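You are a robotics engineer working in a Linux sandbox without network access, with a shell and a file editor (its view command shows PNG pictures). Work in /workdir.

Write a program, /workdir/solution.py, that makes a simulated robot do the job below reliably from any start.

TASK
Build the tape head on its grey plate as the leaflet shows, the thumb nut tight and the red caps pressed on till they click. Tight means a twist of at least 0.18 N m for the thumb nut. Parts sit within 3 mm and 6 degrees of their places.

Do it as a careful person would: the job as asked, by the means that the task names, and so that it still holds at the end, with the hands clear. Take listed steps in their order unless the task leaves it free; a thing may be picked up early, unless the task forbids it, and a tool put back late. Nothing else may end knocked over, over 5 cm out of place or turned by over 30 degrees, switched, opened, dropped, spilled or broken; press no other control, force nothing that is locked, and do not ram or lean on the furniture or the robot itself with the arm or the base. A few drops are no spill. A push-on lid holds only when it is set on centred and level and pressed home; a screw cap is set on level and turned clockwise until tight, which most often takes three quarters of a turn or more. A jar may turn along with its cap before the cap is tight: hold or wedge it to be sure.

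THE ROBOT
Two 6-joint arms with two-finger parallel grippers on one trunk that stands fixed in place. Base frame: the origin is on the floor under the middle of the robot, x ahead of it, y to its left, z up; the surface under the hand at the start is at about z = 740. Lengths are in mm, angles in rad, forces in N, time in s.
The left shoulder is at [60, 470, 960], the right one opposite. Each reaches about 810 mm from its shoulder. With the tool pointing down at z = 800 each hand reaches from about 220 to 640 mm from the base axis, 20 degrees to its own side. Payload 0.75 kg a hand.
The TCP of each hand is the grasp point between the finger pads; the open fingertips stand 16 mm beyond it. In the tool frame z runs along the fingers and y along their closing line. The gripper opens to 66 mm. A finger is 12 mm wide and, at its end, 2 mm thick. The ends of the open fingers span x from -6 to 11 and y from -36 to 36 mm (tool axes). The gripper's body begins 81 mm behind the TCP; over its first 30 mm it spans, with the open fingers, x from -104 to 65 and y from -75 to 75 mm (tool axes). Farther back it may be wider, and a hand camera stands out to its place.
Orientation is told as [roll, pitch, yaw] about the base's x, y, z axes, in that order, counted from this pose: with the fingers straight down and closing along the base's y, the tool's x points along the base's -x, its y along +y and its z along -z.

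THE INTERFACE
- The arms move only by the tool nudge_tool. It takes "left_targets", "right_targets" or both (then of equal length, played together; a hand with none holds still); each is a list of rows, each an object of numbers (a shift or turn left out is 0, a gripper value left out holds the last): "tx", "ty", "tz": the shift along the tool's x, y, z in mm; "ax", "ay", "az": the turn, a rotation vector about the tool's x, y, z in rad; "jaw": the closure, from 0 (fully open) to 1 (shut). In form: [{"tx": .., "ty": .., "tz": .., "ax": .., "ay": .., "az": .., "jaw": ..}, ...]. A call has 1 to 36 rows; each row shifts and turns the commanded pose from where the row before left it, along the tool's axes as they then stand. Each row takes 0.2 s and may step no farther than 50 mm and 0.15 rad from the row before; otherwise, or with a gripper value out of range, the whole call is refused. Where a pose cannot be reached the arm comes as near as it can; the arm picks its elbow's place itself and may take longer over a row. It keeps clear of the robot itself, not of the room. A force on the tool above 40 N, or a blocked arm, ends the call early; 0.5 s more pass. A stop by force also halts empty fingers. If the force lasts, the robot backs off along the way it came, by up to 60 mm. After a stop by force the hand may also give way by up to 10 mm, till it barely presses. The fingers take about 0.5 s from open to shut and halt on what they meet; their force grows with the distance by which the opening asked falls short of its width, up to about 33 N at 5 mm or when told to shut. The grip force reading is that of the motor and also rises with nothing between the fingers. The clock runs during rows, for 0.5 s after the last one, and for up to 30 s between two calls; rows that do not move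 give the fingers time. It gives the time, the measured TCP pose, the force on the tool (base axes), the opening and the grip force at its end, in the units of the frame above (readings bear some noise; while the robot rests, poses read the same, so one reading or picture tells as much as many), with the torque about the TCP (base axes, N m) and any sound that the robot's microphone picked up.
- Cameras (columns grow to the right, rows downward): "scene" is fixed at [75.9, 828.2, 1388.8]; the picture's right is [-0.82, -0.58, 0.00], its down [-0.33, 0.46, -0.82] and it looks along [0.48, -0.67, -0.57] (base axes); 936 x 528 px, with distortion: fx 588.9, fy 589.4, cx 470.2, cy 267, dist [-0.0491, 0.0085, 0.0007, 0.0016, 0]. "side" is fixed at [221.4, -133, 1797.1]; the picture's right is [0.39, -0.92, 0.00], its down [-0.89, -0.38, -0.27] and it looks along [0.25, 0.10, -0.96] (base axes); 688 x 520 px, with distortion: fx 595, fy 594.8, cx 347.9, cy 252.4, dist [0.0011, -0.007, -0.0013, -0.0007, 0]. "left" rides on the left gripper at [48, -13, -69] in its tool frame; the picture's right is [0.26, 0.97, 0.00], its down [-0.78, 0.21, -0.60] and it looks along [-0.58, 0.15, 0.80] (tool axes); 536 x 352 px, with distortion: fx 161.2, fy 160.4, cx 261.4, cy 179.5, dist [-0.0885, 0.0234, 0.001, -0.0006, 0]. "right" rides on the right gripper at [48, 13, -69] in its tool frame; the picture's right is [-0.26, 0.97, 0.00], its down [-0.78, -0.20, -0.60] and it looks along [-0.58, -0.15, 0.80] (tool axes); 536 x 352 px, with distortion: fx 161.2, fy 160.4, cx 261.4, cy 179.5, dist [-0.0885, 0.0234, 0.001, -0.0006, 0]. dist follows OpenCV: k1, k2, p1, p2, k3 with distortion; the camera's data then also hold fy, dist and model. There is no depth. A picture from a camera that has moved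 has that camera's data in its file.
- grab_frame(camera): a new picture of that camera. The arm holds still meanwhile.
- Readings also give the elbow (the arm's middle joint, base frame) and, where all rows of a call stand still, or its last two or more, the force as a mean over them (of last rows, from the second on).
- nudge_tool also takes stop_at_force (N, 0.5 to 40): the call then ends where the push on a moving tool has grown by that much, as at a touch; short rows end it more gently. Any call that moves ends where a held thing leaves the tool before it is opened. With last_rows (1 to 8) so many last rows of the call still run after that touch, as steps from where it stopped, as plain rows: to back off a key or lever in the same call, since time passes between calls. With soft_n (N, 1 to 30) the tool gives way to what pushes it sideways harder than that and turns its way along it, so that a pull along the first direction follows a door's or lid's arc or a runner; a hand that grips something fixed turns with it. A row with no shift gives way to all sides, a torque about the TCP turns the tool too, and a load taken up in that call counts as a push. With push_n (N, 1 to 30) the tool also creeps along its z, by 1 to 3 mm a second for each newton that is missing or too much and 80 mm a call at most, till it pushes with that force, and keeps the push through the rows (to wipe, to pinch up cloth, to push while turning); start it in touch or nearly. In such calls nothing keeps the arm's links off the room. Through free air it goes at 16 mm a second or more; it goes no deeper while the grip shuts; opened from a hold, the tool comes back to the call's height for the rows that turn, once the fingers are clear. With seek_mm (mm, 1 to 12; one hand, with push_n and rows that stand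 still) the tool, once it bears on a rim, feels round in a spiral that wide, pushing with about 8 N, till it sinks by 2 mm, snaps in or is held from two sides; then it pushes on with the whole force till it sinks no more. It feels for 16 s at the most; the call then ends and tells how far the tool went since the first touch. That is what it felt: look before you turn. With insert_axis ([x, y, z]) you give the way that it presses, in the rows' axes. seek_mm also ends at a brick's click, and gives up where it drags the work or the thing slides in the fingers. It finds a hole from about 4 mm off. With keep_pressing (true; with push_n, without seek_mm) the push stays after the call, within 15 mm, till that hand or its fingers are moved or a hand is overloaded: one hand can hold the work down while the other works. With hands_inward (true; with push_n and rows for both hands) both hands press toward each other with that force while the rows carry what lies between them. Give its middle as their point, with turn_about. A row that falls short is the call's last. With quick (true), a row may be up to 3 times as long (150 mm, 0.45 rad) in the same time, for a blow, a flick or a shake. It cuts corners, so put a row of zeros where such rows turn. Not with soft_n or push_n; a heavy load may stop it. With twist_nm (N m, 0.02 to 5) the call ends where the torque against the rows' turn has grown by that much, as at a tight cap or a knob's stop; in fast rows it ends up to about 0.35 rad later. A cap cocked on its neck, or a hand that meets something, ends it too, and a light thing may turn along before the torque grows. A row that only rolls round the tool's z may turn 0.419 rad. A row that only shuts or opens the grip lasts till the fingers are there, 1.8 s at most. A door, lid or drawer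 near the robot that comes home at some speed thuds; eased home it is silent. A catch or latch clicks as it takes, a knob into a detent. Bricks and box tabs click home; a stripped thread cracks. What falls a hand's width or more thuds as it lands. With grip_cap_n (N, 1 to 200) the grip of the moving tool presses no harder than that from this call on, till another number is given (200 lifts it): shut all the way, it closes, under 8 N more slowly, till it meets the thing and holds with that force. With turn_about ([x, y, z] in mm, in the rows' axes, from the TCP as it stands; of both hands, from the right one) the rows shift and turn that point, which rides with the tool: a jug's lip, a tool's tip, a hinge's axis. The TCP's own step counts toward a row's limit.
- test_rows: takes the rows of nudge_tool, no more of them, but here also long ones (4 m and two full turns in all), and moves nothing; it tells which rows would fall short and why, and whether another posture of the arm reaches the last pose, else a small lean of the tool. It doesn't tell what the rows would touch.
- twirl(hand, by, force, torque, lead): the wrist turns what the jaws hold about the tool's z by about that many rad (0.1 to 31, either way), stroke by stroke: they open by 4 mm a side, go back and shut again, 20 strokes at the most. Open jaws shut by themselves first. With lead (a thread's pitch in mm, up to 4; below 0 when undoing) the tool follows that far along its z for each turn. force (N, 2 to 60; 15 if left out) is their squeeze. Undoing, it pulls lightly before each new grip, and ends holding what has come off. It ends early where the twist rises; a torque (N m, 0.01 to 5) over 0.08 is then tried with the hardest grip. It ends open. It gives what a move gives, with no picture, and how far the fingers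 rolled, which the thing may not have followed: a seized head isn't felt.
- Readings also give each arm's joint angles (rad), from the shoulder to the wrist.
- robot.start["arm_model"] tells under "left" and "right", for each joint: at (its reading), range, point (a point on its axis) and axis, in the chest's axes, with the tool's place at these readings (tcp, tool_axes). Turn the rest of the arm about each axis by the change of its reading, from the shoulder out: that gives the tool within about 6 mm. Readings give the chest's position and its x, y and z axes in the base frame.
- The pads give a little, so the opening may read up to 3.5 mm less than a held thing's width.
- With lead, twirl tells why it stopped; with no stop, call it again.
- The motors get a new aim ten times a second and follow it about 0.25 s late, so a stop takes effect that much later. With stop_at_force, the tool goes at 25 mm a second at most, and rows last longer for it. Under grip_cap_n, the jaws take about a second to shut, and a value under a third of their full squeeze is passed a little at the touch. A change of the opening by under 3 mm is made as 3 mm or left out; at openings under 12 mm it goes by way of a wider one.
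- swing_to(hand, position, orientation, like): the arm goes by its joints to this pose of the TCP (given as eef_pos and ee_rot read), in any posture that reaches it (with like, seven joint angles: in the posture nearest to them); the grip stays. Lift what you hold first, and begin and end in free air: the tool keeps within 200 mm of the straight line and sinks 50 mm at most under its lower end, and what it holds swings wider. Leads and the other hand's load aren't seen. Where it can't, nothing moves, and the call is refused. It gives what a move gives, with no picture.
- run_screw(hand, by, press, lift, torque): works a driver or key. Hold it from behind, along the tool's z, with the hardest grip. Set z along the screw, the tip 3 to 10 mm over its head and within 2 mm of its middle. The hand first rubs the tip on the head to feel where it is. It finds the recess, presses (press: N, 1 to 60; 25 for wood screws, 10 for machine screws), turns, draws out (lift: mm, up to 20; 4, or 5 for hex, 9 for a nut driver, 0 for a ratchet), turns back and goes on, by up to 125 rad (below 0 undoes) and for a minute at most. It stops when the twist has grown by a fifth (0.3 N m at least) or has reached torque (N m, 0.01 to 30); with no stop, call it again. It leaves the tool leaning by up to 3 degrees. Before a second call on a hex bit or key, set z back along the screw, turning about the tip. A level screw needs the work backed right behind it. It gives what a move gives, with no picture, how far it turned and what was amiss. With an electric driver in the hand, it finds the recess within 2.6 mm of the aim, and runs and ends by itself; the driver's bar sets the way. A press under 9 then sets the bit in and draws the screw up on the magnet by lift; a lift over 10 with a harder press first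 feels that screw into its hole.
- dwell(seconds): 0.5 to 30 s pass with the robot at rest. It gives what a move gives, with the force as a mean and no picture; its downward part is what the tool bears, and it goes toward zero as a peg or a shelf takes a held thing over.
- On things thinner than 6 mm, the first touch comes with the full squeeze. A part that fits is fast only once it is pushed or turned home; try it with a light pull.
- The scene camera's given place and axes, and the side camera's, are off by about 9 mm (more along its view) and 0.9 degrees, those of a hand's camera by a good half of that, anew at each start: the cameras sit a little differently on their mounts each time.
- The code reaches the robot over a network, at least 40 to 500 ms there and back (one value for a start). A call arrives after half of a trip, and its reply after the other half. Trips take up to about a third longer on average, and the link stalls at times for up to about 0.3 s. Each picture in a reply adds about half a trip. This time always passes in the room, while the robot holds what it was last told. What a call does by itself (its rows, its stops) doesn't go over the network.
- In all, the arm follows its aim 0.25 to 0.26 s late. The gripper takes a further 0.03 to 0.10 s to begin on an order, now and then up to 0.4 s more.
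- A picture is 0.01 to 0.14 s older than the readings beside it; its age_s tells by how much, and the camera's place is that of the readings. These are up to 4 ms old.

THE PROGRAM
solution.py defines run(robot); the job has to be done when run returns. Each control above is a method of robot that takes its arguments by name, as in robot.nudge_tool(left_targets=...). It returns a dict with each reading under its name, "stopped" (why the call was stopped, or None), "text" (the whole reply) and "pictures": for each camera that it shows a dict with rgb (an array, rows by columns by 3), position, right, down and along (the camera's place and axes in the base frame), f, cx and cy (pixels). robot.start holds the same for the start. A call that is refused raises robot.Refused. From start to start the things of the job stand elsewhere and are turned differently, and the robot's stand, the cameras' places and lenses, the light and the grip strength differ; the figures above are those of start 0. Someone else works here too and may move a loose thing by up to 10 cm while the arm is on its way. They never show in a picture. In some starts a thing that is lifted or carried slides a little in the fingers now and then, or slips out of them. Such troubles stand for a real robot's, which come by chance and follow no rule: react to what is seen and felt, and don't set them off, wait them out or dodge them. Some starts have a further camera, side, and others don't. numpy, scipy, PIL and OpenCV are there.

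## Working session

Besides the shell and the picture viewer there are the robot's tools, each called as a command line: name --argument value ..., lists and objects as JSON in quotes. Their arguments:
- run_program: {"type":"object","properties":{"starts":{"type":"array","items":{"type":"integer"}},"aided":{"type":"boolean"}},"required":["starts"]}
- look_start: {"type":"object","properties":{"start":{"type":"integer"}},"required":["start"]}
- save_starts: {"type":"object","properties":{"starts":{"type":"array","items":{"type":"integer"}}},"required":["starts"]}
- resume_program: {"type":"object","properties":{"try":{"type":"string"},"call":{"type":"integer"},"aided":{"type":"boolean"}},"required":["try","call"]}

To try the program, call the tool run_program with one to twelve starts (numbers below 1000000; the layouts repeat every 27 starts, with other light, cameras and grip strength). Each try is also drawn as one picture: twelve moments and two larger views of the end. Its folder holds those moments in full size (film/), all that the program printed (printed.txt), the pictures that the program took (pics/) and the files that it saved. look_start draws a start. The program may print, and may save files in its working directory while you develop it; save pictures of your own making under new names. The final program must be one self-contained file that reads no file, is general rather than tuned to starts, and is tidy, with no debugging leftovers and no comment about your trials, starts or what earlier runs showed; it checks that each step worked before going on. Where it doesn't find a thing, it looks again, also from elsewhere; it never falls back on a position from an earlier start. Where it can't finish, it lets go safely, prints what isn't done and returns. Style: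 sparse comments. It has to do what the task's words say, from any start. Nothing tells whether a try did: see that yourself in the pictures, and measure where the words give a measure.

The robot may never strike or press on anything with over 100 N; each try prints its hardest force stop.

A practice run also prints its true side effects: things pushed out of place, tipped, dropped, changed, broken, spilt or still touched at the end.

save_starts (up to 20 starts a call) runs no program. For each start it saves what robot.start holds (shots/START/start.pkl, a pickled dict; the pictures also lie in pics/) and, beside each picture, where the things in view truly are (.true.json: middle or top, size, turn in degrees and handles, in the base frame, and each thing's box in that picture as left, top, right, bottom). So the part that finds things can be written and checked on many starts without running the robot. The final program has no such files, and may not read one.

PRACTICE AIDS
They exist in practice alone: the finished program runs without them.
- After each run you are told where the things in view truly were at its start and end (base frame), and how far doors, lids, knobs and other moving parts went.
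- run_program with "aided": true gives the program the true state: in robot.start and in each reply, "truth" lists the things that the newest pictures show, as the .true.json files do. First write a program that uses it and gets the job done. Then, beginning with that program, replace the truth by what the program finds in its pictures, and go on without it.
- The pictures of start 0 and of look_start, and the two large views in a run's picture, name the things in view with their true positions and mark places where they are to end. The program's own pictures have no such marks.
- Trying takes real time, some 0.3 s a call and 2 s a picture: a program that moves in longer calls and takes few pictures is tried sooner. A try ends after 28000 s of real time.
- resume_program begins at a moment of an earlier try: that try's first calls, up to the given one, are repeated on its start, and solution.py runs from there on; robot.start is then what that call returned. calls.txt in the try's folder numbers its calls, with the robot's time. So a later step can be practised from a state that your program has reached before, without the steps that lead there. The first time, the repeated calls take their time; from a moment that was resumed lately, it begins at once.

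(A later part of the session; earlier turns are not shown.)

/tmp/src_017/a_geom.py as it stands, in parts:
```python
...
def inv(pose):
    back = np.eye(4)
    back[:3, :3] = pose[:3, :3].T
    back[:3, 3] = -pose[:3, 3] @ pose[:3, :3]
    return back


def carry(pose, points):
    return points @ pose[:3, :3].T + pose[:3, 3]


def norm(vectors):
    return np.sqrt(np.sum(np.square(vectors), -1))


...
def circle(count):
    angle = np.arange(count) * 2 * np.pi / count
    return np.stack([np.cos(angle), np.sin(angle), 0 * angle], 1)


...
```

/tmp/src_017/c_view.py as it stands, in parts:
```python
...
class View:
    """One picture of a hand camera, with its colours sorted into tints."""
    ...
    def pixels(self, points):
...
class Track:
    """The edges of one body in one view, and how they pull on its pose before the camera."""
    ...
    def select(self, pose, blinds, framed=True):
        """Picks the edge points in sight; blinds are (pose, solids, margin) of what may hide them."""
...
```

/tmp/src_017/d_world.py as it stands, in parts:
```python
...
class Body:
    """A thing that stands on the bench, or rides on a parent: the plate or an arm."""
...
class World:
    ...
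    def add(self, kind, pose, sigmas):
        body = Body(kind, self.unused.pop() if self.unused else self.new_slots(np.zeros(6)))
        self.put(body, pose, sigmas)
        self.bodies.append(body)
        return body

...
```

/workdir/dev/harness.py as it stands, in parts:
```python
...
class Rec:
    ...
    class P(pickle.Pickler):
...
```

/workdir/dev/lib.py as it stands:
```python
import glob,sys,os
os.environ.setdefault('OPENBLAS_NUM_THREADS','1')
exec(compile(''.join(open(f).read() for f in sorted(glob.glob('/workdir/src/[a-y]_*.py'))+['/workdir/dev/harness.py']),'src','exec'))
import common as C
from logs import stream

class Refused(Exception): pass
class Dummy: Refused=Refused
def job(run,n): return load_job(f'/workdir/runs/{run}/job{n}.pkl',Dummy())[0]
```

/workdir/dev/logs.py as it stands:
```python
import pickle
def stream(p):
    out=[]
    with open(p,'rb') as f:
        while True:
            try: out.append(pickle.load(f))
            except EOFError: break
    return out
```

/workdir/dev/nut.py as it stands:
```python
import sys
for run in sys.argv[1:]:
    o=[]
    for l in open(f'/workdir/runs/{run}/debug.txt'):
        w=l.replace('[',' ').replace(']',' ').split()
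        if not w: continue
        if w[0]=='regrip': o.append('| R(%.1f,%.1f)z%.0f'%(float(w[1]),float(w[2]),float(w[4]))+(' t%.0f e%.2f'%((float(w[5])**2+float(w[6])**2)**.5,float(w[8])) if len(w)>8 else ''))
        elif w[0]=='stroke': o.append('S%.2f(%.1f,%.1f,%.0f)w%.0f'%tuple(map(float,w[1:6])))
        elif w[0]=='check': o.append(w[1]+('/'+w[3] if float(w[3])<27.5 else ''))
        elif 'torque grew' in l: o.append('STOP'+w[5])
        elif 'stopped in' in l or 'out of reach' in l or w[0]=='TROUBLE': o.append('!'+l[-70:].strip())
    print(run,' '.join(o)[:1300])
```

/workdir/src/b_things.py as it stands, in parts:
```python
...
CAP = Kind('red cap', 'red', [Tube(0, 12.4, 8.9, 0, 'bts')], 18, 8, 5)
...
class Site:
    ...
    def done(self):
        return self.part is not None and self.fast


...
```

run_program --starts '[100,101,102,103,104,105,106,107,108,109,110,111]' --aided true

```text
start 100: the program ran to its end; ended at 1041 s after 584 calls; force stops 0; side effects: none; picture: runs/020_start100/film.png
truly, at the start (base frame, mm): brake ring middle [341.0, 447.0, 745.0], turned -86.0 degrees; reel hub middle [383.0, 318.0, 757.0], turned 144.0 degrees; amber tape roll middle [582.0, 445.0, 755.0], turned 178.0 degrees; clamp disc middle [547.0, -268.0, 748.0], turned 87.0 degrees; spacer sleeve middle [397.0, -273.0, 746.0], turned 54.0 degrees; guide roller middle [327.0, -118.0, 759.0], turned 49.0 degrees; pinch roller middle [302.0, 149.0, 759.0], turned -163.0 degrees; guide roller middle [312.0, 70.0, 759.0], turned 29.0 degrees; felt wiper middle [340.0, -255.0, 763.0], turned -137.0 degrees; thumb nut middle [642.0, -330.0, 748.0], turned 109.0 degrees; retaining cap middle [375.0, -183.0, 747.0], turned 140.0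 degrees; retaining cap middle [287.0, 21.0, 747.0], turned -88.0 degrees; retaining cap middle [329.0, -319.0, 747.0], turned -9.0 degrees; tape head plate middle [435.0, 78.0, 789.0], turned -90.0 degrees; leaflet middle [602.0, 86.0, 883.0], turned -90.0 degrees
truly, at the end (base frame, mm): brake ring middle [435.0, 138.0, 759.0], turned -122.0 degrees; reel hub middle [435.0, 138.0, 781.0], turned 128.0 degrees; amber tape roll middle [435.0, 138.0, 783.0], turned 147.0 degrees; clamp disc middle [435.0, 138.0, 806.0], turned 74.0 degrees; spacer sleeve middle [435.0, 138.0, 820.0], turned 25.0 degrees; guide roller middle [471.0, -20.0, 783.0], turned 47.0 degrees; pinch roller middle [399.0, 26.0, 783.0], turned -162.0 degrees; guide roller middle [477.0, 50.0, 783.0], turned 59.0 degrees; felt wiper middle [395.0, -25.0, 777.0], turned -90.0 degrees; thumb nut middle [435.0, 138.0, 834.0], turned 127.0 degrees; retaining cap middle [477.0, 50.0, 810.0], turned -133.0 degrees; retaining cap middle [399.0, 26.0, 810.0], turned -69.0 degrees; retaining cap middle [471.0, -20.0, 810.0], turned -24.0 degrees; red plug middle [219.0, -434.0, 746.0], turned -90.0 degrees; red plug middle [219.0, -466.0, 746.0], turned -90.0 degrees; red lead middle [333.0, -450.0, 743.0]
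[]

start 101: the program ran to its end; ended at 1102 s after 701 calls; force stops 0; side effects: none; picture: runs/020_start101/film.png
truly, at the start (base frame, mm): brake ring middle [418.0, 510.0, 745.0], turned -103.0 degrees; reel hub middle [431.0, 363.0, 757.0], turned 12.0 degrees; amber tape roll middle [645.0, 454.0, 755.0], turned 78.0 degrees; clamp disc middle [609.0, -202.0, 748.0], turned 108.0 degrees; spacer sleeve middle [357.0, -263.0, 746.0], turned -130.0 degrees; guide roller middle [371.0, -9.0, 759.0], turned 175.0 degrees; pinch roller middle [412.0, -72.0, 759.0], turned -39.0 degrees; guide roller middle [519.0, -154.0, 759.0], turned 172.0 degrees; felt wiper middle [344.0, 196.0, 763.0], turned 23.0 degrees; thumb nut middle [449.0, -148.0, 748.0], turned 16.0 degrees; retaining cap middle [435.0, -195.0, 747.0], turned 85.0 degrees; retaining cap middle [397.0, -182.0, 747.0], turned 138.0 degrees; retaining cap middle [404.0, -316.0, 747.0], turned -177.0 degrees; red plug middle [269.0, -384.0, 746.0], turned -90.0 degrees; red lead middle [383.0, -400.0, 743.0]; red plug middle [269.0, -416.0, 746.0], turned -90.0 degrees
truly, at the end (base frame, mm): brake ring middle [485.0, 188.0, 759.0], turned -143.0 degrees; reel hub middle [485.0, 188.0, 781.0], turned -7.0 degrees; amber tape roll middle [485.0, 189.0, 783.0], turned 3.0 degrees; clamp disc middle [485.0, 188.0, 806.0], turned 171.0 degrees; spacer sleeve middle [485.0, 188.0, 820.0], turned -109.0 degrees; guide roller middle [527.0, 100.0, 783.0], turned -159.0 degrees; pinch roller middle [449.0, 76.0, 783.0], turned -22.0 degrees; guide roller middle [521.0, 30.0, 783.0], turned -130.0 degrees; felt wiper middle [445.0, 25.0, 777.0], turned -90.0 degrees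; thumb nut middle [485.0, 188.0, 834.0], turned 41.0 degrees; retaining cap middle [527.0, 100.0, 810.0], turned 143.0 degrees; retaining cap middle [521.0, 30.0, 810.0], turned -169.0 degrees; retaining cap middle [449.0, 76.0, 810.0], turned -139.0 degrees; red plug middle [269.0, -416.0, 746.0], turned -90.0 degrees; red plug middle [269.0, -384.0, 746.0], turned -90.0 degrees; purple plug middle [269.0, -449.0, 746.0], turned -90.0 degrees
[]

start 102: the program ran to its end; ended at 953 s after 583 calls; force stops 0; side effects: none; picture: runs/020_start102/film.png
truly, at the start (base frame, mm): brake ring middle [311.0, 175.0, 745.0], turned 102.0 degrees; reel hub middle [386.0, 314.0, 757.0], turned 47.0 degrees; amber tape roll middle [572.0, 435.0, 755.0], turned -63.0 degrees; clamp disc middle [573.0, -235.0, 748.0], turned 44.0 degrees; spacer sleeve middle [454.0, -251.0, 746.0], turned -150.0 degrees; guide roller middle [352.0, -295.0, 759.0], turned 168.0 degrees; pinch roller middle [418.0, -121.0, 759.0], turned -5.0 degrees; guide roller middle [308.0, -163.0, 759.0], turned 165.0 degrees; felt wiper middle [581.0, -331.0, 763.0], turned 167.0 degrees; thumb nut middle [518.0, -341.0, 748.0], turned -127.0 degrees; retaining cap middle [288.0, -86.0, 747.0], turned -42.0 degrees; retaining cap middle [316.0, 115.0, 747.0], turned -83.0 degrees; retaining cap middle [295.0, 69.0, 747.0], turned -40.0 degrees; red lead middle [333.0, -450.0, 743.0]; tape head plate middle [435.0, 78.0, 789.0], turned -90.0 degrees; purple lead middle [333.0, -515.0, 743.0]
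truly, at the end (base frame, mm): brake ring middle [435.0, 138.0, 759.0], turned 111.0 degrees; reel hub middle [435.0, 138.0, 781.0], turned 31.0 degrees; amber tape roll middle [433.0, 137.0, 783.0], turned -76.0 degrees; clamp disc middle [435.0, 138.0, 806.0], turned 95.0 degrees; spacer sleeve middle [435.0, 138.0, 820.0], turned -167.0 degrees; guide roller middle [477.0, 50.0, 783.0], turned -125.0 degrees; pinch roller middle [399.0, 26.0, 783.0], turned 14.0 degrees; guide roller middle [471.0, -20.0, 783.0], turned -164.0 degrees; felt wiper middle [395.0, -25.0, 777.0], turned -90.0 degrees; thumb nut middle [435.0, 138.0, 834.0], turned -90.0 degrees; retaining cap middle [477.0, 50.0, 810.0], turned -19.0 degrees; retaining cap middle [471.0, -20.0, 810.0], turned -90.0 degrees; retaining cap middle [399.0, 26.0, 810.0], turned -23.0 degrees; red plug middle [219.0, -434.0, 746.0], turned -90.0 degrees; red plug middle [219.0, -466.0, 746.0], turned -90.0 degrees; red lead middle [333.0, -450.0, 743.0]
[]

start 103: the program ran to its end; ended at 1221 s after 702 calls; force stops 0; side effects: none; picture: runs/020_start103/film.png
truly, at the start (base frame, mm): brake ring middle [395.0, 449.0, 745.0], turned -12.0 degrees; reel hub middle [404.0, 306.0, 757.0], turned 129.0 degrees; amber tape roll middle [635.0, 435.0, 755.0], turned -14.0 degrees; clamp disc middle [639.0, -271.0, 748.0], turned 160.0 degrees; spacer sleeve middle [366.0, -232.0, 746.0], turned -150.0 degrees; guide roller middle [497.0, -99.0, 759.0], turned -10.0 degrees; pinch roller middle [506.0, -238.0, 759.0], turned 93.0 degrees; guide roller middle [534.0, -146.0, 759.0], turned 176.0 degrees; felt wiper middle [429.0, -127.0, 763.0], turned 40.0 degrees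; thumb nut middle [429.0, -276.0, 748.0], turned -63.0 degrees; retaining cap middle [360.0, 44.0, 747.0], turned 37.0 degrees; retaining cap middle [482.0, -291.0, 747.0], turned -159.0 degrees; retaining cap middle [378.0, -121.0, 747.0], turned -107.0 degrees; tape head plate middle [485.0, 78.0, 789.0], turned -90.0 degrees; leaflet middle [653.0, 86.0, 883.0], turned -93.0 degrees; red lead middle [383.0, -450.0, 743.0]
truly, at the end (base frame, mm): brake ring middle [484.0, 138.0, 759.0], turned -47.0 degrees; reel hub middle [485.0, 138.0, 781.0], turned 115.0 degrees; amber tape roll middle [485.0, 138.0, 783.0], turned -56.0 degrees; clamp disc middle [484.0, 139.0, 806.0], turned -170.0 degrees; spacer sleeve middle [485.0, 138.0, 820.0], turned -114.0 degrees; guide roller middle [521.0, -20.0, 783.0], turned -24.0 degrees; pinch roller middle [449.0, 26.0, 783.0], turned 164.0 degrees; guide roller middle [527.0, 50.0, 783.0], turned 164.0 degrees; felt wiper middle [445.0, -25.0, 777.0], turned 90.0 degrees; thumb nut middle [485.0, 138.0, 834.0], turned -38.0 degrees; retaining cap middle [449.0, 26.0, 810.0], turned 60.0 degrees; retaining cap middle [521.0, -20.0, 810.0], turned -175.0 degrees; retaining cap middle [527.0, 50.0, 810.0], turned -87.0 degrees; red plug middle [269.0, -434.0, 746.0], turned -90.0 degrees; red plug middle [269.0, -466.0, 746.0], turned -90.0 degrees; purple plug middle [269.0, -499.0, 746.0], turned -90.0 degrees
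[]

start 104: the program ran to its end; ended at 921 s after 577 calls; force stops 0; side effects: none; picture: runs/020_start104/film.png
truly, at the start (base frame, mm): brake ring middle [320.0, 457.0, 745.0], turned 145.0 degrees; reel hub middle [382.0, 309.0, 757.0], turned -101.0 degrees; amber tape roll middle [552.0, 422.0, 755.0], turned 59.0 degrees; clamp disc middle [608.0, -326.0, 748.0], turned -173.0 degrees; spacer sleeve middle [400.0, -256.0, 746.0], turned -38.0 degrees; guide roller middle [330.0, 149.0, 759.0], turned 97.0 degrees; pinch roller middle [321.0, -206.0, 759.0], turned -23.0 degrees; guide roller middle [289.0, -34.0, 759.0], turned 14.0 degrees; felt wiper middle [448.0, -111.0, 763.0], turned -86.0 degrees; thumb nut middle [389.0, -149.0, 748.0], turned 11.0 degrees; retaining cap middle [335.0, -98.0, 747.0], turned 142.0 degrees; retaining cap middle [342.0, -154.0, 747.0], turned 149.0 degrees; retaining cap middle [505.0, -260.0, 747.0], turned -136.0 degrees; red lead middle [333.0, -450.0, 743.0]; tape head plate middle [435.0, 78.0, 789.0], turned -90.0 degrees; red plug middle [219.0, -434.0, 746.0], turned -90.0 degrees
truly, at the end (base frame, mm): brake ring middle [435.0, 138.0, 759.0], turned 105.0 degrees; reel hub middle [435.0, 138.0, 781.0], turned -116.0 degrees; amber tape roll middle [435.0, 139.0, 783.0], turned 21.0 degrees; clamp disc middle [435.0, 138.0, 806.0], turned -175.0 degrees; spacer sleeve middle [435.0, 138.0, 820.0], turned -47.0 degrees; guide roller middle [471.0, -20.0, 783.0], turned 122.0 degrees; pinch roller middle [399.0, 26.0, 783.0], turned -58.0 degrees; guide roller middle [477.0, 50.0, 783.0], turned 60.0 degrees; felt wiper middle [395.0, -25.0, 777.0], turned -90.0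 degrees; thumb nut middle [435.0, 138.0, 834.0], turned 32.0 degrees; retaining cap middle [477.0, 50.0, 810.0], turned 153.0 degrees; retaining cap middle [471.0, -20.0, 810.0], turned 93.0 degrees; retaining cap middle [399.0, 26.0, 810.0], turned -133.0 degrees; red plug middle [219.0, -434.0, 746.0], turned -90.0 degrees; red plug middle [219.0, -466.0, 746.0], turned -90.0 degrees; red lead middle [333.0, -450.0, 743.0]
[]

start 105: the program ran to its end; ended at 917 s after 617 calls; force stops 0; side effects: none; picture: runs/020_start105/film.png
truly, at the start (base frame, mm): brake ring middle [515.0, 412.0, 745.0], turned 32.0 degrees; reel hub middle [398.0, 429.0, 757.0], turned -177.0 degrees; amber tape roll middle [628.0, 538.0, 755.0], turned -111.0 degrees; clamp disc middle [604.0, -186.0, 748.0], turned -67.0 degrees; spacer sleeve middle [432.0, 9.0, 746.0], turned 22.0 degrees; guide roller middle [332.0, -89.0, 759.0], turned 66.0 degrees; pinch roller middle [416.0, -83.0, 759.0], turned 27.0 degrees; guide roller middle [436.0, -187.0, 759.0], turned -169.0 degrees; felt wiper middle [363.0, 316.0, 763.0], turned -63.0 degrees; thumb nut middle [504.0, -175.0, 748.0], turned -93.0 degrees; retaining cap middle [389.0, -190.0, 747.0], turned -156.0 degrees; retaining cap middle [365.0, -2.0, 747.0], turned -160.0 degrees; retaining cap middle [375.0, 189.0, 747.0], turned -178.0 degrees; tape head plate middle [485.0, 178.0, 789.0], turned -90.0 degrees; red plug middle [269.0, -334.0, 746.0], turned -90.0 degrees; leaflet middle [654.0, 186.0, 883.0], turned -90.0 degrees
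truly, at the end (base frame, mm): brake ring middle [485.0, 238.0, 759.0], turned 12.0 degrees; reel hub middle [485.0, 238.0, 781.0], turned 162.0 degrees; amber tape roll middle [485.0, 238.0, 783.0], turned -156.0 degrees; clamp disc middle [485.0, 238.0, 806.0], turned -10.0 degrees; spacer sleeve middle [484.0, 238.0, 820.0], turned 61.0 degrees; guide roller middle [527.0, 150.0, 783.0], turned 105.0 degrees; pinch roller middle [449.0, 126.0, 783.0], turned 76.0 degrees; guide roller middle [521.0, 80.0, 783.0], turned -113.0 degrees; felt wiper middle [445.0, 75.0, 777.0], turned -90.0 degrees; thumb nut middle [485.0, 238.0, 834.0], turned -70.0 degrees; retaining cap middle [521.0, 80.0, 810.0], turned -131.0 degrees; retaining cap middle [449.0, 126.0, 810.0], turned -153.0 degrees; retaining cap middle [527.0, 150.0, 810.0], turned 174.0 degrees; purple plug middle [269.0, -399.0, 746.0], turned -90.0 degrees; purple plug middle [269.0, -431.0, 746.0], turned -90.0 degrees; red plug middle [269.0, -366.0, 746.0], turned -90.0 degrees
[]

start 106: the program ran to its end; ended at 912 s after 620 calls; force stops 0; side effects: none; picture: runs/020_start106/film.png
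truly, at the start (base frame, mm): brake ring middle [526.0, 348.0, 745.0], turned 62.0 degrees; reel hub middle [334.0, 380.0, 757.0], turned -36.0 degrees; amber tape roll middle [533.0, 467.0, 755.0], turned -169.0 degrees; clamp disc middle [586.0, -244.0, 748.0], turned -149.0 degrees; spacer sleeve middle [317.0, 127.0, 746.0], turned -149.0 degrees; guide roller middle [301.0, 6.0, 759.0], turned -11.0 degrees; pinch roller middle [459.0, -155.0, 759.0], turned -83.0 degrees; guide roller middle [404.0, -288.0, 759.0], turned 94.0 degrees; felt wiper middle [302.0, -47.0, 763.0], turned -174.0 degrees; thumb nut middle [486.0, -333.0, 748.0], turned 114.0 degrees; retaining cap middle [413.0, -127.0, 747.0], turned -4.0 degrees; retaining cap middle [345.0, -91.0, 747.0], turned 69.0 degrees; retaining cap middle [451.0, -91.0, 747.0], turned -4.0 degrees; tape head plate middle [435.0, 78.0, 789.0], turned -90.0 degrees; leaflet middle [611.0, 78.0, 883.0], turned -90.0 degrees; red lead middle [333.0, -450.0, 743.0]
truly, at the end (base frame, mm): brake ring middle [435.0, 138.0, 759.0], turned 27.0 degrees; reel hub middle [435.0, 138.0, 781.0], turned -42.0 degrees; amber tape roll middle [435.0, 139.0, 783.0], turned 147.0 degrees; clamp disc middle [435.0, 138.0, 806.0], turned -160.0 degrees; spacer sleeve middle [435.0, 138.0, 820.0], turned -163.0 degrees; guide roller middle [477.0, 50.0, 783.0], turned 23.0 degrees; pinch roller middle [399.0, 26.0, 783.0], turned -82.0 degrees; guide roller middle [471.0, -20.0, 783.0], turned 158.0 degrees; felt wiper middle [395.0, -25.0, 777.0], turned -90.0 degrees; thumb nut middle [435.0, 138.0, 834.0], turned 170.0 degrees; retaining cap middle [477.0, 50.0, 811.0], turned 40.0 degrees; retaining cap middle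 [471.0, -20.0, 810.0], turned 38.0 degrees; retaining cap middle [399.0, 26.0, 810.0], turned 8.0 degrees; red plug middle [219.0, -434.0, 746.0], turned -90.0 degrees; red plug middle [219.0, -466.0, 746.0], turned -90.0 degrees; red lead middle [333.0, -450.0, 743.0]
[]

start 107: the program ran to its end; ended at 1117 s after 615 calls; force stops 0; side effects: none; picture: runs/020_start107/film.png
truly, at the start (base frame, mm): brake ring middle [401.0, 560.0, 745.0], turned 46.0 degrees; reel hub middle [456.0, 438.0, 757.0], turned -99.0 degrees; amber tape roll middle [664.0, 408.0, 755.0], turned -178.0 degrees; clamp disc middle [517.0, -208.0, 748.0], turned -67.0 degrees; spacer sleeve middle [609.0, -170.0, 746.0], turned -98.0 degrees; guide roller middle [442.0, -62.0, 759.0], turned -82.0 degrees; pinch roller middle [361.0, -197.0, 759.0], turned -14.0 degrees; guide roller middle [421.0, -281.0, 759.0], turned 126.0 degrees; felt wiper middle [421.0, -123.0, 763.0], turned 170.0 degrees; thumb nut middle [341.0, -266.0, 748.0], turned -81.0 degrees; retaining cap middle [651.0, -221.0, 747.0], turned 52.0 degrees; retaining cap middle [363.0, -106.0, 747.0], turned 63.0 degrees; retaining cap middle [316.0, -171.0, 747.0], turned 104.0 degrees; red lead middle [383.0, -400.0, 743.0]; red plug middle [269.0, -384.0, 746.0], turned -90.0 degrees; red plug middle [269.0, -416.0, 746.0], turned -90.0 degrees
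truly, at the end (base frame, mm): brake ring middle [485.0, 188.0, 759.0], turned 8.0 degrees; reel hub middle [485.0, 188.0, 781.0], turned -129.0 degrees; amber tape roll middle [485.0, 188.0, 783.0], turned 111.0 degrees; clamp disc middle [485.0, 188.0, 806.0], turned -5.0 degrees; spacer sleeve middle [485.0, 188.0, 820.0], turned -54.0 degrees; guide roller middle [527.0, 100.0, 783.0], turned -56.0 degrees; pinch roller middle [449.0, 76.0, 783.0], turned 35.0 degrees; guide roller middle [521.0, 30.0, 783.0], turned -161.0 degrees; felt wiper middle [445.0, 25.0, 777.0], turned -90.0 degrees; thumb nut middle [485.0, 188.0, 834.0], turned -70.0 degrees; retaining cap middle [521.0, 30.0, 810.0], turned 111.0 degrees; retaining cap middle [449.0, 76.0, 810.0], turned 91.0 degrees; retaining cap middle [527.0, 100.0, 810.0], turned 166.0 degrees; red plug middle [269.0, -384.0, 746.0], turned -90.0 degrees; red plug middle [269.0, -416.0, 746.0], turned -90.0 degrees; purple plug middle [269.0, -449.0, 746.0], turned -90.0 degrees
[]

start 108: the program ran to its end; ended at 1125 s after 744 calls; force stops 0; side effects: none; picture: runs/020_start108/film.png
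truly, at the start (base frame, mm): brake ring middle [561.0, 268.0, 745.0], turned -90.0 degrees; reel hub middle [437.0, 324.0, 757.0], turned -109.0 degrees; amber tape roll middle [586.0, 497.0, 755.0], turned -124.0 degrees; clamp disc middle [684.0, -219.0, 748.0], turned 98.0 degrees; spacer sleeve middle [601.0, -336.0, 746.0], turned -180.0 degrees; guide roller middle [571.0, -93.0, 759.0], turned 84.0 degrees; pinch roller middle [531.0, -148.0, 759.0], turned 178.0 degrees; guide roller middle [485.0, -94.0, 759.0], turned -107.0 degrees; felt wiper middle [476.0, -191.0, 763.0], turned -97.0 degrees; thumb nut middle [476.0, -242.0, 748.0], turned -36.0 degrees; retaining cap middle [402.0, 121.0, 747.0], turned -125.0 degrees; retaining cap middle [416.0, -49.0, 747.0], turned -33.0 degrees; retaining cap middle [655.0, -300.0, 747.0], turned -97.0 degrees; tape head plate middle [535.0, 78.0, 789.0], turned -90.0 degrees; red plug middle [319.0, -434.0, 746.0], turned -90.0 degrees; red plug middle [319.0, -466.0, 746.0], turned -90.0 degrees
truly, at the end (base frame, mm): brake ring middle [535.0, 138.0, 759.0], turned -104.0 degrees; reel hub middle [535.0, 138.0, 781.0], turned -124.0 degrees; amber tape roll middle [534.0, 137.0, 783.0], turned -177.0 degrees; clamp disc middle [535.0, 138.0, 806.0], turned 91.0 degrees; spacer sleeve middle [535.0, 138.0, 820.0], turned -122.0 degrees; guide roller middle [571.0, -20.0, 783.0], turned 140.0 degrees; pinch roller middle [499.0, 26.0, 783.0], turned 157.0 degrees; guide roller middle [577.0, 50.0, 783.0], turned -82.0 degrees; felt wiper middle [495.0, -25.0, 777.0], turned -90.0 degrees; thumb nut middle [535.0, 138.0, 834.0], turned -45.0 degrees; retaining cap middle [577.0, 50.0, 810.0], turned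 -158.0 degrees; retaining cap middle [499.0, 26.0, 810.0], turned -15.0 degrees; retaining cap middle [571.0, -20.0, 810.0], turned -36.0 degrees; red plug middle [319.0, -434.0, 746.0], turned -90.0 degrees; red plug middle [319.0, -466.0, 746.0], turned -90.0 degrees; purple plug middle [319.0, -499.0, 746.0], turned -90.0 degrees
[]

start 109: the program ran to its end; ended at 948 s after 592 calls; force stops 0; side effects: none; picture: runs/020_start109/film.png
truly, at the start (base frame, mm): brake ring middle [421.0, 449.0, 745.0], turned -81.0 degrees; reel hub middle [337.0, 329.0, 757.0], turned 18.0 degrees; amber tape roll middle [585.0, 400.0, 755.0], turned 135.0 degrees; clamp disc middle [545.0, -284.0, 748.0], turned -162.0 degrees; spacer sleeve middle [414.0, -250.0, 746.0], turned -86.0 degrees; guide roller middle [300.0, -172.0, 759.0], turned 141.0 degrees; pinch roller middle [641.0, -206.0, 759.0], turned -102.0 degrees; guide roller middle [381.0, -296.0, 759.0], turned 91.0 degrees; felt wiper middle [405.0, -134.0, 763.0], turned 61.0 degrees; thumb nut middle [634.0, -291.0, 748.0], turned 90.0 degrees; retaining cap middle [398.0, -197.0, 747.0], turned -82.0 degrees; retaining cap middle [496.0, -116.0, 747.0], turned -145.0 degrees; retaining cap middle [554.0, -161.0, 747.0], turned -21.0 degrees; tape head plate middle [435.0, 78.0, 789.0], turned -90.0 degrees; red lead middle [333.0, -450.0, 743.0]; red plug middle [219.0, -434.0, 746.0], turned -90.0 degrees
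truly, at the end (base frame, mm): brake ring middle [435.0, 138.0, 759.0], turned -117.0 degrees; reel hub middle [434.0, 138.0, 781.0], turned 4.0 degrees; amber tape roll middle [435.0, 139.0, 783.0], turned 84.0 degrees; clamp disc middle [435.0, 138.0, 806.0], turned -170.0 degrees; spacer sleeve middle [435.0, 138.0, 820.0], turned -37.0 degrees; guide roller middle [477.0, 50.0, 783.0], turned 105.0 degrees; pinch roller middle [399.0, 26.0, 783.0], turned -125.0 degrees; guide roller middle [471.0, -20.0, 783.0], turned 64.0 degrees; felt wiper middle [395.0, -25.0, 777.0], turned 91.0 degrees; thumb nut middle [435.0, 138.0, 834.0], turned 125.0 degrees; retaining cap middle [477.0, 50.0, 810.0], turned -117.0 degrees; retaining cap middle [399.0, 26.0, 810.0], turned -141.0 degrees; retaining cap middle [471.0, -20.0, 810.0], turned -74.0 degrees; red plug middle [219.0, -434.0, 746.0], turned -90.0 degrees; red plug middle [219.0, -466.0, 746.0], turned -90.0 degrees; red lead middle [333.0, -450.0, 743.0]
[]

start 110: the program ran to its end; ended at 1199 s after 732 calls; force stops 0; side effects: none; picture: runs/020_start110/film.png
truly, at the start (base frame, mm): brake ring middle [488.0, 466.0, 745.0], turned 30.0 degrees; reel hub middle [447.0, 334.0, 757.0], turned -170.0 degrees; amber tape roll middle [623.0, 412.0, 755.0], turned -120.0 degrees; clamp disc middle [714.0, -210.0, 748.0], turned -153.0 degrees; spacer sleeve middle [528.0, -325.0, 746.0], turned 75.0 degrees; guide roller middle [358.0, -209.0, 759.0], turned -100.0 degrees; pinch roller middle [390.0, -36.0, 759.0], turned 83.0 degrees; guide roller middle [637.0, -325.0, 759.0], turned 93.0 degrees; felt wiper middle [470.0, -153.0, 763.0], turned -113.0 degrees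; thumb nut middle [598.0, -236.0, 748.0], turned -30.0 degrees; retaining cap middle [586.0, -119.0, 747.0], turned 169.0 degrees; retaining cap middle [405.0, -164.0, 747.0], turned 99.0 degrees; retaining cap middle [539.0, -165.0, 747.0], turned 80.0 degrees; blue plug middle [319.0, -596.0, 746.0], turned -90.0 degrees; blue plug middle [319.0, -564.0, 746.0], turned -90.0 degrees; purple plug middle [319.0, -531.0, 746.0], turned -90.0 degrees
truly, at the end (base frame, mm): brake ring middle [535.0, 138.0, 759.0], turned -50.0 degrees; reel hub middle [535.0, 138.0, 781.0], turned 175.0 degrees; amber tape roll middle [535.0, 138.0, 783.0], turned -147.0 degrees; clamp disc middle [535.0, 138.0, 806.0], turned -140.0 degrees; spacer sleeve middle [535.0, 138.0, 820.0], turned 160.0 degrees; guide roller middle [571.0, -20.0, 783.0], turned -115.0 degrees; pinch roller middle [499.0, 26.0, 783.0], turned 86.0 degrees; guide roller middle [577.0, 50.0, 783.0], turned 145.0 degrees; felt wiper middle [495.0, -25.0, 777.0], turned -90.0 degrees; thumb nut middle [535.0, 138.0, 834.0], turned 1.0 degrees; retaining cap middle [499.0, 26.0, 810.0], turned 157.0 degrees; retaining cap middle [577.0, 50.0, 810.0], turned 106.0 degrees; retaining cap middle [571.0, -20.0, 810.0], turned 63.0 degrees; red plug middle [319.0, -434.0, 746.0], turned -90.0 degrees; red plug middle [319.0, -466.0, 746.0], turned -90.0 degrees; purple plug middle [319.0, -499.0, 746.0], turned -90.0 degrees
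[]

start 111: the program ran to its end; ended at 1010 s after 658 calls; force stops 0; side effects: none; picture: runs/020_start111/film.png
truly, at the start (base frame, mm): brake ring middle [358.0, 492.0, 745.0], turned 70.0 degrees; reel hub middle [488.0, 448.0, 757.0], turned -59.0 degrees; amber tape roll middle [675.0, 391.0, 755.0], turned -151.0 degrees; clamp disc middle [632.0, -240.0, 748.0], turned 58.0 degrees; spacer sleeve middle [460.0, -66.0, 746.0], turned -7.0 degrees; guide roller middle [345.0, -176.0, 759.0], turned 130.0 degrees; pinch roller middle [408.0, -60.0, 759.0], turned 3.0 degrees; guide roller middle [358.0, -246.0, 759.0], turned 169.0 degrees; felt wiper middle [530.0, -98.0, 763.0], turned -126.0 degrees; thumb nut middle [429.0, -122.0, 748.0], turned 75.0 degrees; retaining cap middle [376.0, 181.0, 747.0], turned -151.0 degrees; retaining cap middle [498.0, -268.0, 747.0], turned 78.0 degrees; retaining cap middle [342.0, 34.0, 747.0], turned 169.0 degrees; tape head plate middle [485.0, 128.0, 789.0], turned -90.0 degrees; leaflet middle [647.0, 79.0, 883.0], turned -89.0 degrees; red plug middle [269.0, -384.0, 746.0], turned -90.0 degrees
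truly, at the end (base frame, mm): brake ring middle [485.0, 188.0, 759.0], turned 32.0 degrees; reel hub middle [485.0, 188.0, 781.0], turned -90.0 degrees; amber tape roll middle [485.0, 189.0, 783.0], turned 120.0 degrees; clamp disc middle [485.0, 188.0, 806.0], turned 118.0 degrees; spacer sleeve middle [485.0, 188.0, 820.0], turned 41.0 degrees; guide roller middle [527.0, 100.0, 783.0], turned 176.0 degrees; pinch roller middle [449.0, 76.0, 783.0], turned 40.0 degrees; guide roller middle [521.0, 30.0, 783.0], turned -135.0 degrees; felt wiper middle [445.0, 25.0, 777.0], turned -90.0 degrees; thumb nut middle [485.0, 188.0, 834.0], turned 103.0 degrees; retaining cap middle [527.0, 100.0, 810.0], turned -156.0 degrees; retaining cap middle [521.0, 30.0, 810.0], turned 148.0 degrees; retaining cap middle [449.0, 76.0, 810.0], turned -179.0 degrees; red plug middle [269.0, -384.0, 746.0], turned -90.0 degrees; red plug middle [269.0, -416.0, 746.0], turned -90.0 degrees; purple plug middle [269.0, -449.0, 746.0], turned -90.0 degrees
[]
```

```bash
cd /workdir/dev; R=$(cd ../runs; ls -d 020_*); for r in $R; do echo -n "$r snaps $(grep -c 'heard: snap' ../runs/$r/debug.txt) other: "; grep "heard" ../runs/$r/debug.txt | grep -v "heard: snap" | cut -c1-60 | tr '\n' ' '; grep "TROUBLE\|EARLY\|out of reach" ../runs/$r/debug.txt | cut -c1-70 | tr '\n' ';'; echo; done; python3 nut.py $R | sed 's/.*\(| R[^|]*| R[^|]*\)$/\1/' | cut -c1-200; awk '/^PLAN red cap/{p=1} /^PLAN felt/{p=0} p' ../runs/020_start106/debug.txt | grep -v "look\|load\|try\|score\|CHECK" | cut -c1-190 | sed 's/  */ /g' | awk '/held/{h=$0;next} /^aligned/{print h} {print}' | head -48
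```

```text
020_start100 snaps 3 other: 
020_start101 snaps 3 other: EARLY 71.49099728986488;TROUBLE Retry('it is not where it was');EARLY 36.495189103502376;
020_start102 snaps 3 other: TROUBLE Retry('it is not where it was');
020_start103 snaps 3 other: TROUBLE Stopped('stopped in row 15 (left hand): the held thing left th;TROUBLE Stopped('stopped in row 5 (left hand): the held thing left the;TROUBLE Stopped('stopped in row 4 (left hand): the held thing left the;
020_start104 snaps 3 other: 
020_start105 snaps 3 other: 
020_start106 snaps 3 other:    <547 nudge_tool> heard: pop TROUBLE Retry('it is not where it was');EARLY 29.72690087785574;
020_start107 snaps 3 other: 
020_start108 snaps 3 other: TROUBLE Stopped('stopped in row 5 (left hand): the held thing left the;EARLY 82.25686575828502;TROUBLE Stopped('stopped in row 5 (left hand): the held thing left the;TROUBLE Stopped('the hand does not get to its place');
020_start109 snaps 3 other: EARLY 61.88438673118929;
020_start110 snaps 3 other: TROUBLE Retry('it is not where it was');
020_start111 snaps 3 other: 
| R(0.5,0.2)z86 t3 e1.19 STOP4 | R(-0.4,-0.0)z86 t1 e1.19 0.33 0.37 0.39 0.57
| R(-0.0,0.2)z86 t1 e1.09 STOP3 | R(1.6,-1.0)z85 t6 e1.09 0.17 0.16 0.17 0.25 0.23 0.30 0.28
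| R(0.2,-0.0)z86 t4 e1.19 STOP4 | R(-0.6,0.1)z86 t1 e1.18 0.27 0.37 0.40 0.38 !TROUBLE Retry('it is not where it was')
| R(-1.3,0.3)z86 t3 e0.92 STOP3 | R(0.6,-0.1)z86 t1 e0.91 0.30 0.27 0.37 0.38
| R(-1.0,-0.2)z86 t1 e1.19 STOP4 | R(0.3,-0.2)z86 t2 e1.19 0.25 0.23 0.37 0.36
| R(-0.0,-0.3)z85 t3 e1.27 STOP4 | R(0.4,0.1)z85 t3 e1.26 0.27 0.33 0.35 0.35
| R(-0.1,-0.1)z86 t1 e1.19 STOP5 | R(-0.5,0.0)z86 t1 e1.19 0.19 0.22 0.22 0.34 0.39
| R(-0.1,-0.1)z87 t2 e1.08 STOP3 | R(-0.3,0.3)z86 t2 e1.08 0.26 0.30 0.36 0.31
| R(0.2,-0.1)z86 t6 e0.39 STOP3 | R(-0.0,1.1)z86 t3 e0.39 0.31 0.31 0.35 0.38 !TROUBLE Stopped('the hand does not get to its place')
| R(-0.5,0.3)z88 t4 e1.17 STOP3 | R(0.2,-0.2)z86 t4 e1.18 0.09 0.24 0.26 0.34
| R(-1.7,0.3)z87 t10 e0.51 STOP4 | R(0.6,-0.1)z86 t3 e0.52 0.18 0.13 0.02 0.12 0.28 0.29 0.36
| R(-0.0,0.0)z86 t2 e1.10 STOP4 | R(-0.2,-0.3)z86 t0 e1.10 0.25 0.21 0.23 0.24 0.33
PLAN red cap 1.2 right 0.3 False 0.7795337093098603 None 0.9804454257577728
 held [ 1.24 -0.04 -0.1 0.42 -2.54 -0. ] w 17.0 [396.7 31.48 820.03] [([413.0, -127.0, 747.0], 0), ([345.0, -91.0, 747.0], 0), ([399.0, 26.0, 820.0], 0)]
aligned [ 0.46 -0.5 0.3 ]
69.0 [1.55 1.81 1.96] [-4.5 -7.2 4. ]
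64 [1.56 1.58 5.75] [0.2 0.7 9.5]
WIGGLE
64 [0.2 0.1 1.48] [ -6.3 -10.3 2.4]
62.5 [0.63 0.71 1.6 ] [ -8.5 -12.4 1.7]
 <500 nudge_tool> heard: snap
press 6 [395.33 30.6 81.82] [-1.6 -2.6 14.7]
press 11 [395.3 30.57 81.72] [ -9.8 -16.4 19.9]
seated [-0.07 0.05 0.12 0.01 -0.18 -0. ] 48 0.97
PLAN red cap 2.0 right 0.6 False -0.01748800023365482 None 0.9041725279652975
SLID
 held [ 3.1 -0.14 1.96 0.33 -83.82 -0.05] w 17.0 [472.51 55.01 818.03] [([474.0, 48.0, 819.0], 5), ([345.0, -91.0, 747.0], 0), ([399.0, 26.0, 810.0], 0)]
aligned [-0.46 0.76 -0.56]
69.0 [0.16 0.63 1.51] [-2.8 -4.4 2.9]
64 [1.03 0.82 5.58] [-5.8 -6. 4.4]
WIGGLE
64 [1.18 0.96 5.51] [-7.9 -9.7 3.9]
BLOCKED
 held [ 3.14 -0.15 1.94 0.28 -84.4 -0.05] w 17.0 [474. 56.06 821.17] [([476.0, 49.0, 822.0], 4), ([345.0, -91.0, 747.0], 0), ([399.0, 26.0, 810.0], 0)]
aligned [-1.11 -1.38 -0.84]
69.0 [0.67 0.36 1.65] [1.2 1.6 4.9]
64 [1.76 1.21 2.3 ] [0.4 0.2 4.5]
62.5 [1.61 1.05 1.76] [-1.4 -1.2 1.6]
press 6 [471.65 52.96 81.22] [ 0.5 0.3 11.8]
press 11 [471.83 53.14 80.86] [ -9.2 -11.4 18.6]
press 16 [472.04 52.96 80.8 ] [ -9.3 -13.3 27.8]
 <546 nudge_tool> heard: snap
press 21 [471.83 53.15 80.34] [ -9. -12.1 29.9]
 <547 nudge_tool> heard: pop
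seated [ 0.07 -0.03 0.8 0.18 -0.05 0. ] 47 0.78
PLAN red cap 1.5 right 0.3 False 1.5364356842146103 None 0.9907096533033233
 held [ 1.31 -0.11 0.04 0.55 -4.64 -0. ] w 17.0 [466.74 -14.94 818.91] [([477.0, 50.0, 811.0], 0), ([469.0, -21.0, 820.0], 0), ([399.0, 26.0, 810.0], 0)]
aligned [ 0.43 -0.6 0.65]
69.0 [0.71 0.34 0.16] [-1.9 -2.1 3.6]
64 [1.39 0.93 1.22] [1.3 1.4 4.8]
62.5 [1.06 0.74 2.37] [0.5 1.3 2.2]
 <578 nudge_tool> heard: snap
press 6 [467.38 -16.05 80.85] [ -8.6 -10. 10.3]
press 11 [467.62 -15.95 80.81] [ -9.4 -12.3 17.8]
seated [ 0.14 -0.09 0.15 0.31 0.11 0. ] 47 0.97
```

```bash
cd /workdir/dev && cat > tilt.py <<'E'
import sys,re,glob,numpy as np
rows=[]
for d in sorted(sum([glob.glob(f'/workdir/runs/{p}_*') for p in sys.argv[1:]],[])):
    for l in open(d+'/debug.txt'):
        if l.startswith('PLAN'): m=re.match(r'PLAN (\D+) [\d.]+ (\w+) ([\d.]+)',l); kind,hand,lean=m[1].split()[-1],m[2][0],float(m[3]); kind='pinch' if 'pinch' in l else kind; slid=[]; first=True; n=0; load=''
        elif l.startswith('   load'): load=re.sub(r'np.float64|[()\[\] ]','',l[8:].strip())
        elif l.startswith('SLID'): slid.append(load)
        elif l.startswith('     held'): h=l
        elif l.startswith('aligned') and first:
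            first=False
            v=re.findall(r'\[([^\[\]]*)\]',h); st=np.array(v[0].split(),float); p=np.array(v[1].split(),float)
            T=eval(h[h.index('[(') if '[(' in h else len(h)-3:])
            if not T: continue
            c,t=min(T,key=lambda x:np.linalg.norm(np.array(x[0])-p))
            rows.append((kind,lean,hand,d[-12:],slid,st,t,p[2]-c[2]))
for k in sorted({r[0] for r in rows}):
    R=[r for r in rows if r[0]==k]
    print(k,'no slid tilts',np.bincount([r[6] for r in R if not r[4]]), 'dz %.1f+-%.1f'%(np.mean([r[7] for r in R if not r[4]]),np.std([r[7] for r in R if not r[4]])))
    for r in R:
        if r[4] or r[6]>=2: print('    ',r[3],r[2],r[1],r[4],'est',r[5][[0,2,3,4]].round(1),'true tilt',r[6],'dz %.1f'%r[7])
E
python3 tilt.py 017 020 | cut -c1-170
```

```text
cap no slid tilts [17 28  3  2] dz -1.3+-0.7
     /017_start28 r 0.6 ['19,0.49,32,0.75'] est [  2.2   0.5   0.1 -81.1] true tilt 4 dz -0.8
     /017_start61 r 0.6 ['14,0.48,23,0.94'] est [  2.3   1.5   0.2 -65.8] true tilt 1 dz -0.9
     /017_start67 l 0.45 [] est [  1.   -0.1  -0.  -12.4] true tilt 2 dz 0.0
     /017_start67 r 0.7 ['17,0.49,27,0.89'] est [  1.7   0.9   0.2 -86.3] true tilt 5 dz 0.1
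     /017_start73 r 0.6 ['16,0.66,26,0.84'] est [  2.3   0.5   0.6 -73.4] true tilt 4 dz -1.1
     /017_start78 l 0.15 [] est [ 2.2  0.4 -0.7 -7.8] true tilt 2 dz -4.0
     /017_start78 l 0.3 [] est [ 2.6  0.2 -0.4 -6.8] true tilt 3 dz -1.0
     020_start100 r 0.6 ['14,0.76,23,0.89'] est [  2.3   0.6   0.3 -65.7] true tilt 1 dz -0.5
     020_start102 r 0.45 [] est [ 1.4  0.2  0.2 -8.5] true tilt 3 dz -0.4
     020_start103 l 0.6 ['15,0.26,26,0.9'] est [  3.    1.1   0.  -88.5] true tilt 5 dz -0.7
     020_start106 r 0.6 ['1,0.04,20,0.79'] est [  3.1   2.    0.3 -83.8] true tilt 5 dz -1.0
     020_start107 l 0.45 [] est [  3.4   0.7  -0.7 -11.8] true tilt 2 dz -1.6
     020_start107 l 0.6 ['18,0.78,29,0.91'] est [  1.3   0.   -0.2 -65.7] true tilt 4 dz -0.3
     020_start108 l 0.6 ['11,0.56,18,0.8'] est [  1.6   0.8  -0.3 -63.1] true tilt 4 dz -0.7
     020_start108 r 0.6 ['15,0.67,25,0.76'] est [  2.8   0.2   0.3 -97.4] true tilt 5 dz -0.5
     020_start109 r 0.7 ['19,0.19,29,0.55'] est [  2.7   1.4   0.2 -89.9] true tilt 5 dz -0.2
     020_start110 r 0.7 ['14,0.17,29,0.85'] est [  2.1   1.6  -0.2 -93.8] true tilt 5 dz 0.0
     020_start111 r 0.6 ['17,0.34,30,0.81'] est [  2.1   1.2   0.3 -81.9] true tilt 4 dz -0.2
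disc no slid tilts [11 10] dz 0.6+-0.4
     /017_start30 l 0.15 ['79,0.34,127,0.78'] est [-0.3  0.3 -1.4 -6. ] true tilt 0 dz -0.1
     /017_start38 l 0.3 ['54,0.25,132,0.85'] est [  0.4   0.3  -1.2 -22.7] true tilt 1 dz -0.0
     020_start100 r 0.7 ['30,0.19,143,0.94'] est [ 0.1 -3.9  2.4 34.3] true tilt 0 dz 0.7
hub no slid tilts [12 11] dz 0.2+-0.4
     /017_start38 l 0.3 ['54,0.12,127,0.92'] est [-0.3  0.  -0.3 -1.8] true tilt 0 dz 0.2
nut no slid tilts [18  4] dz -0.4+-0.3
pinch no slid tilts [11  8] dz -0.8+-0.5
     /017_start30 l 0.45 ['59,0.53,85,0.79'] est [ 1.8 -0.7 -3.  -3.8] true tilt 1 dz -1.7
     /017_start78 l 0.45 ['24,0.18,43,0.34', '31,0.18,77,0.71'] est [-3.4 -0.5  0.9 -0.6] true tilt 6 dz 11.6
ring no slid tilts [ 6 15] dz -1.6+-0.5
     /017_start29 l 0.3 ['22,0.26,76,0.87'] est [ 2.4 -4.6 -0.1 50.2] true tilt 1 dz -1.1
     /017_start38 l 0.3 ['44,0.39,76,0.9'] est [ 1.6 -0.9 -1.  -2.5] true tilt 1 dz -1.3
     /017_start60 l 0.0 ['25,0.28,88,0.9'] est [ 0.4 -1.   0.4 -9.5] true tilt 1 dz -1.4
     /017_start78 l 0.15 ['42,0.41,77,0.87'] est [ 1.3 -0.4 -1.7 -5.9] true tilt 0 dz -2.1
roll no slid tilts [14  7] dz -0.2+-0.3
     /017_start78 l 0.3 ['39,0.22,113,0.82'] est [ -0.2  -4.4   0.1 -44.2] true tilt 0 dz -1.2
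     020_start101 l 0.15 ['46,0.32,90,0.68'] est [  0.1  -0.9  -2.7 -10.2] true tilt 0 dz -0.7
     020_start107 l 0.45 ['23,0.28,66,0.74'] est [   1.8   -1.9    3.  -114.1] true tilt 1 dz 1.0
roller no slid tilts [21 21] dz -0.1+-0.4
sleeve no slid tilts [18  6] dz -0.1+-0.4
wiper no slid tilts [ 1 15  2] dz 0.0+-0.5
     /017_start31 l 0.3 [] est [  1.5   0.5  -2.  -24.8] true tilt 2 dz 0.4
     /017_start73 r 0.0 ['51,0.58,69,0.85'] est [-0.3 -1.2  0.1 20. ] true tilt 1 dz -0.8
     020_start110 r 0.45 [] est [ 0.7  0.5 -2.9 26.6] true tilt 2 dz 0.1
```

```bash
cd /workdir/dev && cat > t46.py <<'E'
from lib import *
def poses(run):
    return {p['n']:p for p in stream(f'/workdir/runs/{run}/poses.pkl')}
ims=[]
for run,want in (('020_start106',(0.3,0.6)),('020_start110',(0.7,)),('020_start103',(0.6,))):
    L=stream(f'/workdir/runs/{run}/log.pkl'); P=poses(run); done=set()
    for n,p in P.items():
        h=[b for b in p['bodies'] if b[1]=='red cap' and b[3]=='held']
        if not h or h[0][0] in done: continue
        lean=np.arccos(-p['tool'][2,2])
        if min(abs(lean-w) for w in want)>0.08: continue
        done.add(h[0][0])
        pic=L[n][2]['pictures'][p['hand']]; v=View(pic); c=v.pixels(carry(inv(p['camera'])@h[0][2],np.array([0,0,6.])))
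        u0,v0=np.round(c-24).astype(int); im=np.asarray(pic['rgb'])[v0:v0+48,u0:u0+48]
        im=cv2.resize(np.clip(im.astype(float)*1.3,0,255).astype(np.uint8),None,fx=8,fy=8,interpolation=cv2.INTER_CUBIC); im2=im.copy()
        t=Track(v,Body(CAP,None),None); pose=inv(p['camera'])@h[0][2]; t.select(pose,[]); 
        for u in v.pixels(carry(pose,t.points)): cv2.circle(im2,tuple(np.round((u-(u0,v0))*8+3.5).astype(int)),2,(0,255,255),-1)
        ims.append(np.vstack([im[::-1,::-1],im2[::-1,::-1]])); print(run,n,round(lean,2))
cv2.imwrite('/workdir/v/a.png',np.hstack(ims[:4])[...,::-1])
E
python3 t46.py
```

```text
020_start106 484 0.31
020_start106 517 0.6
020_start106 564 0.3
020_start110 666 0.69
020_start103 618 0.61
```

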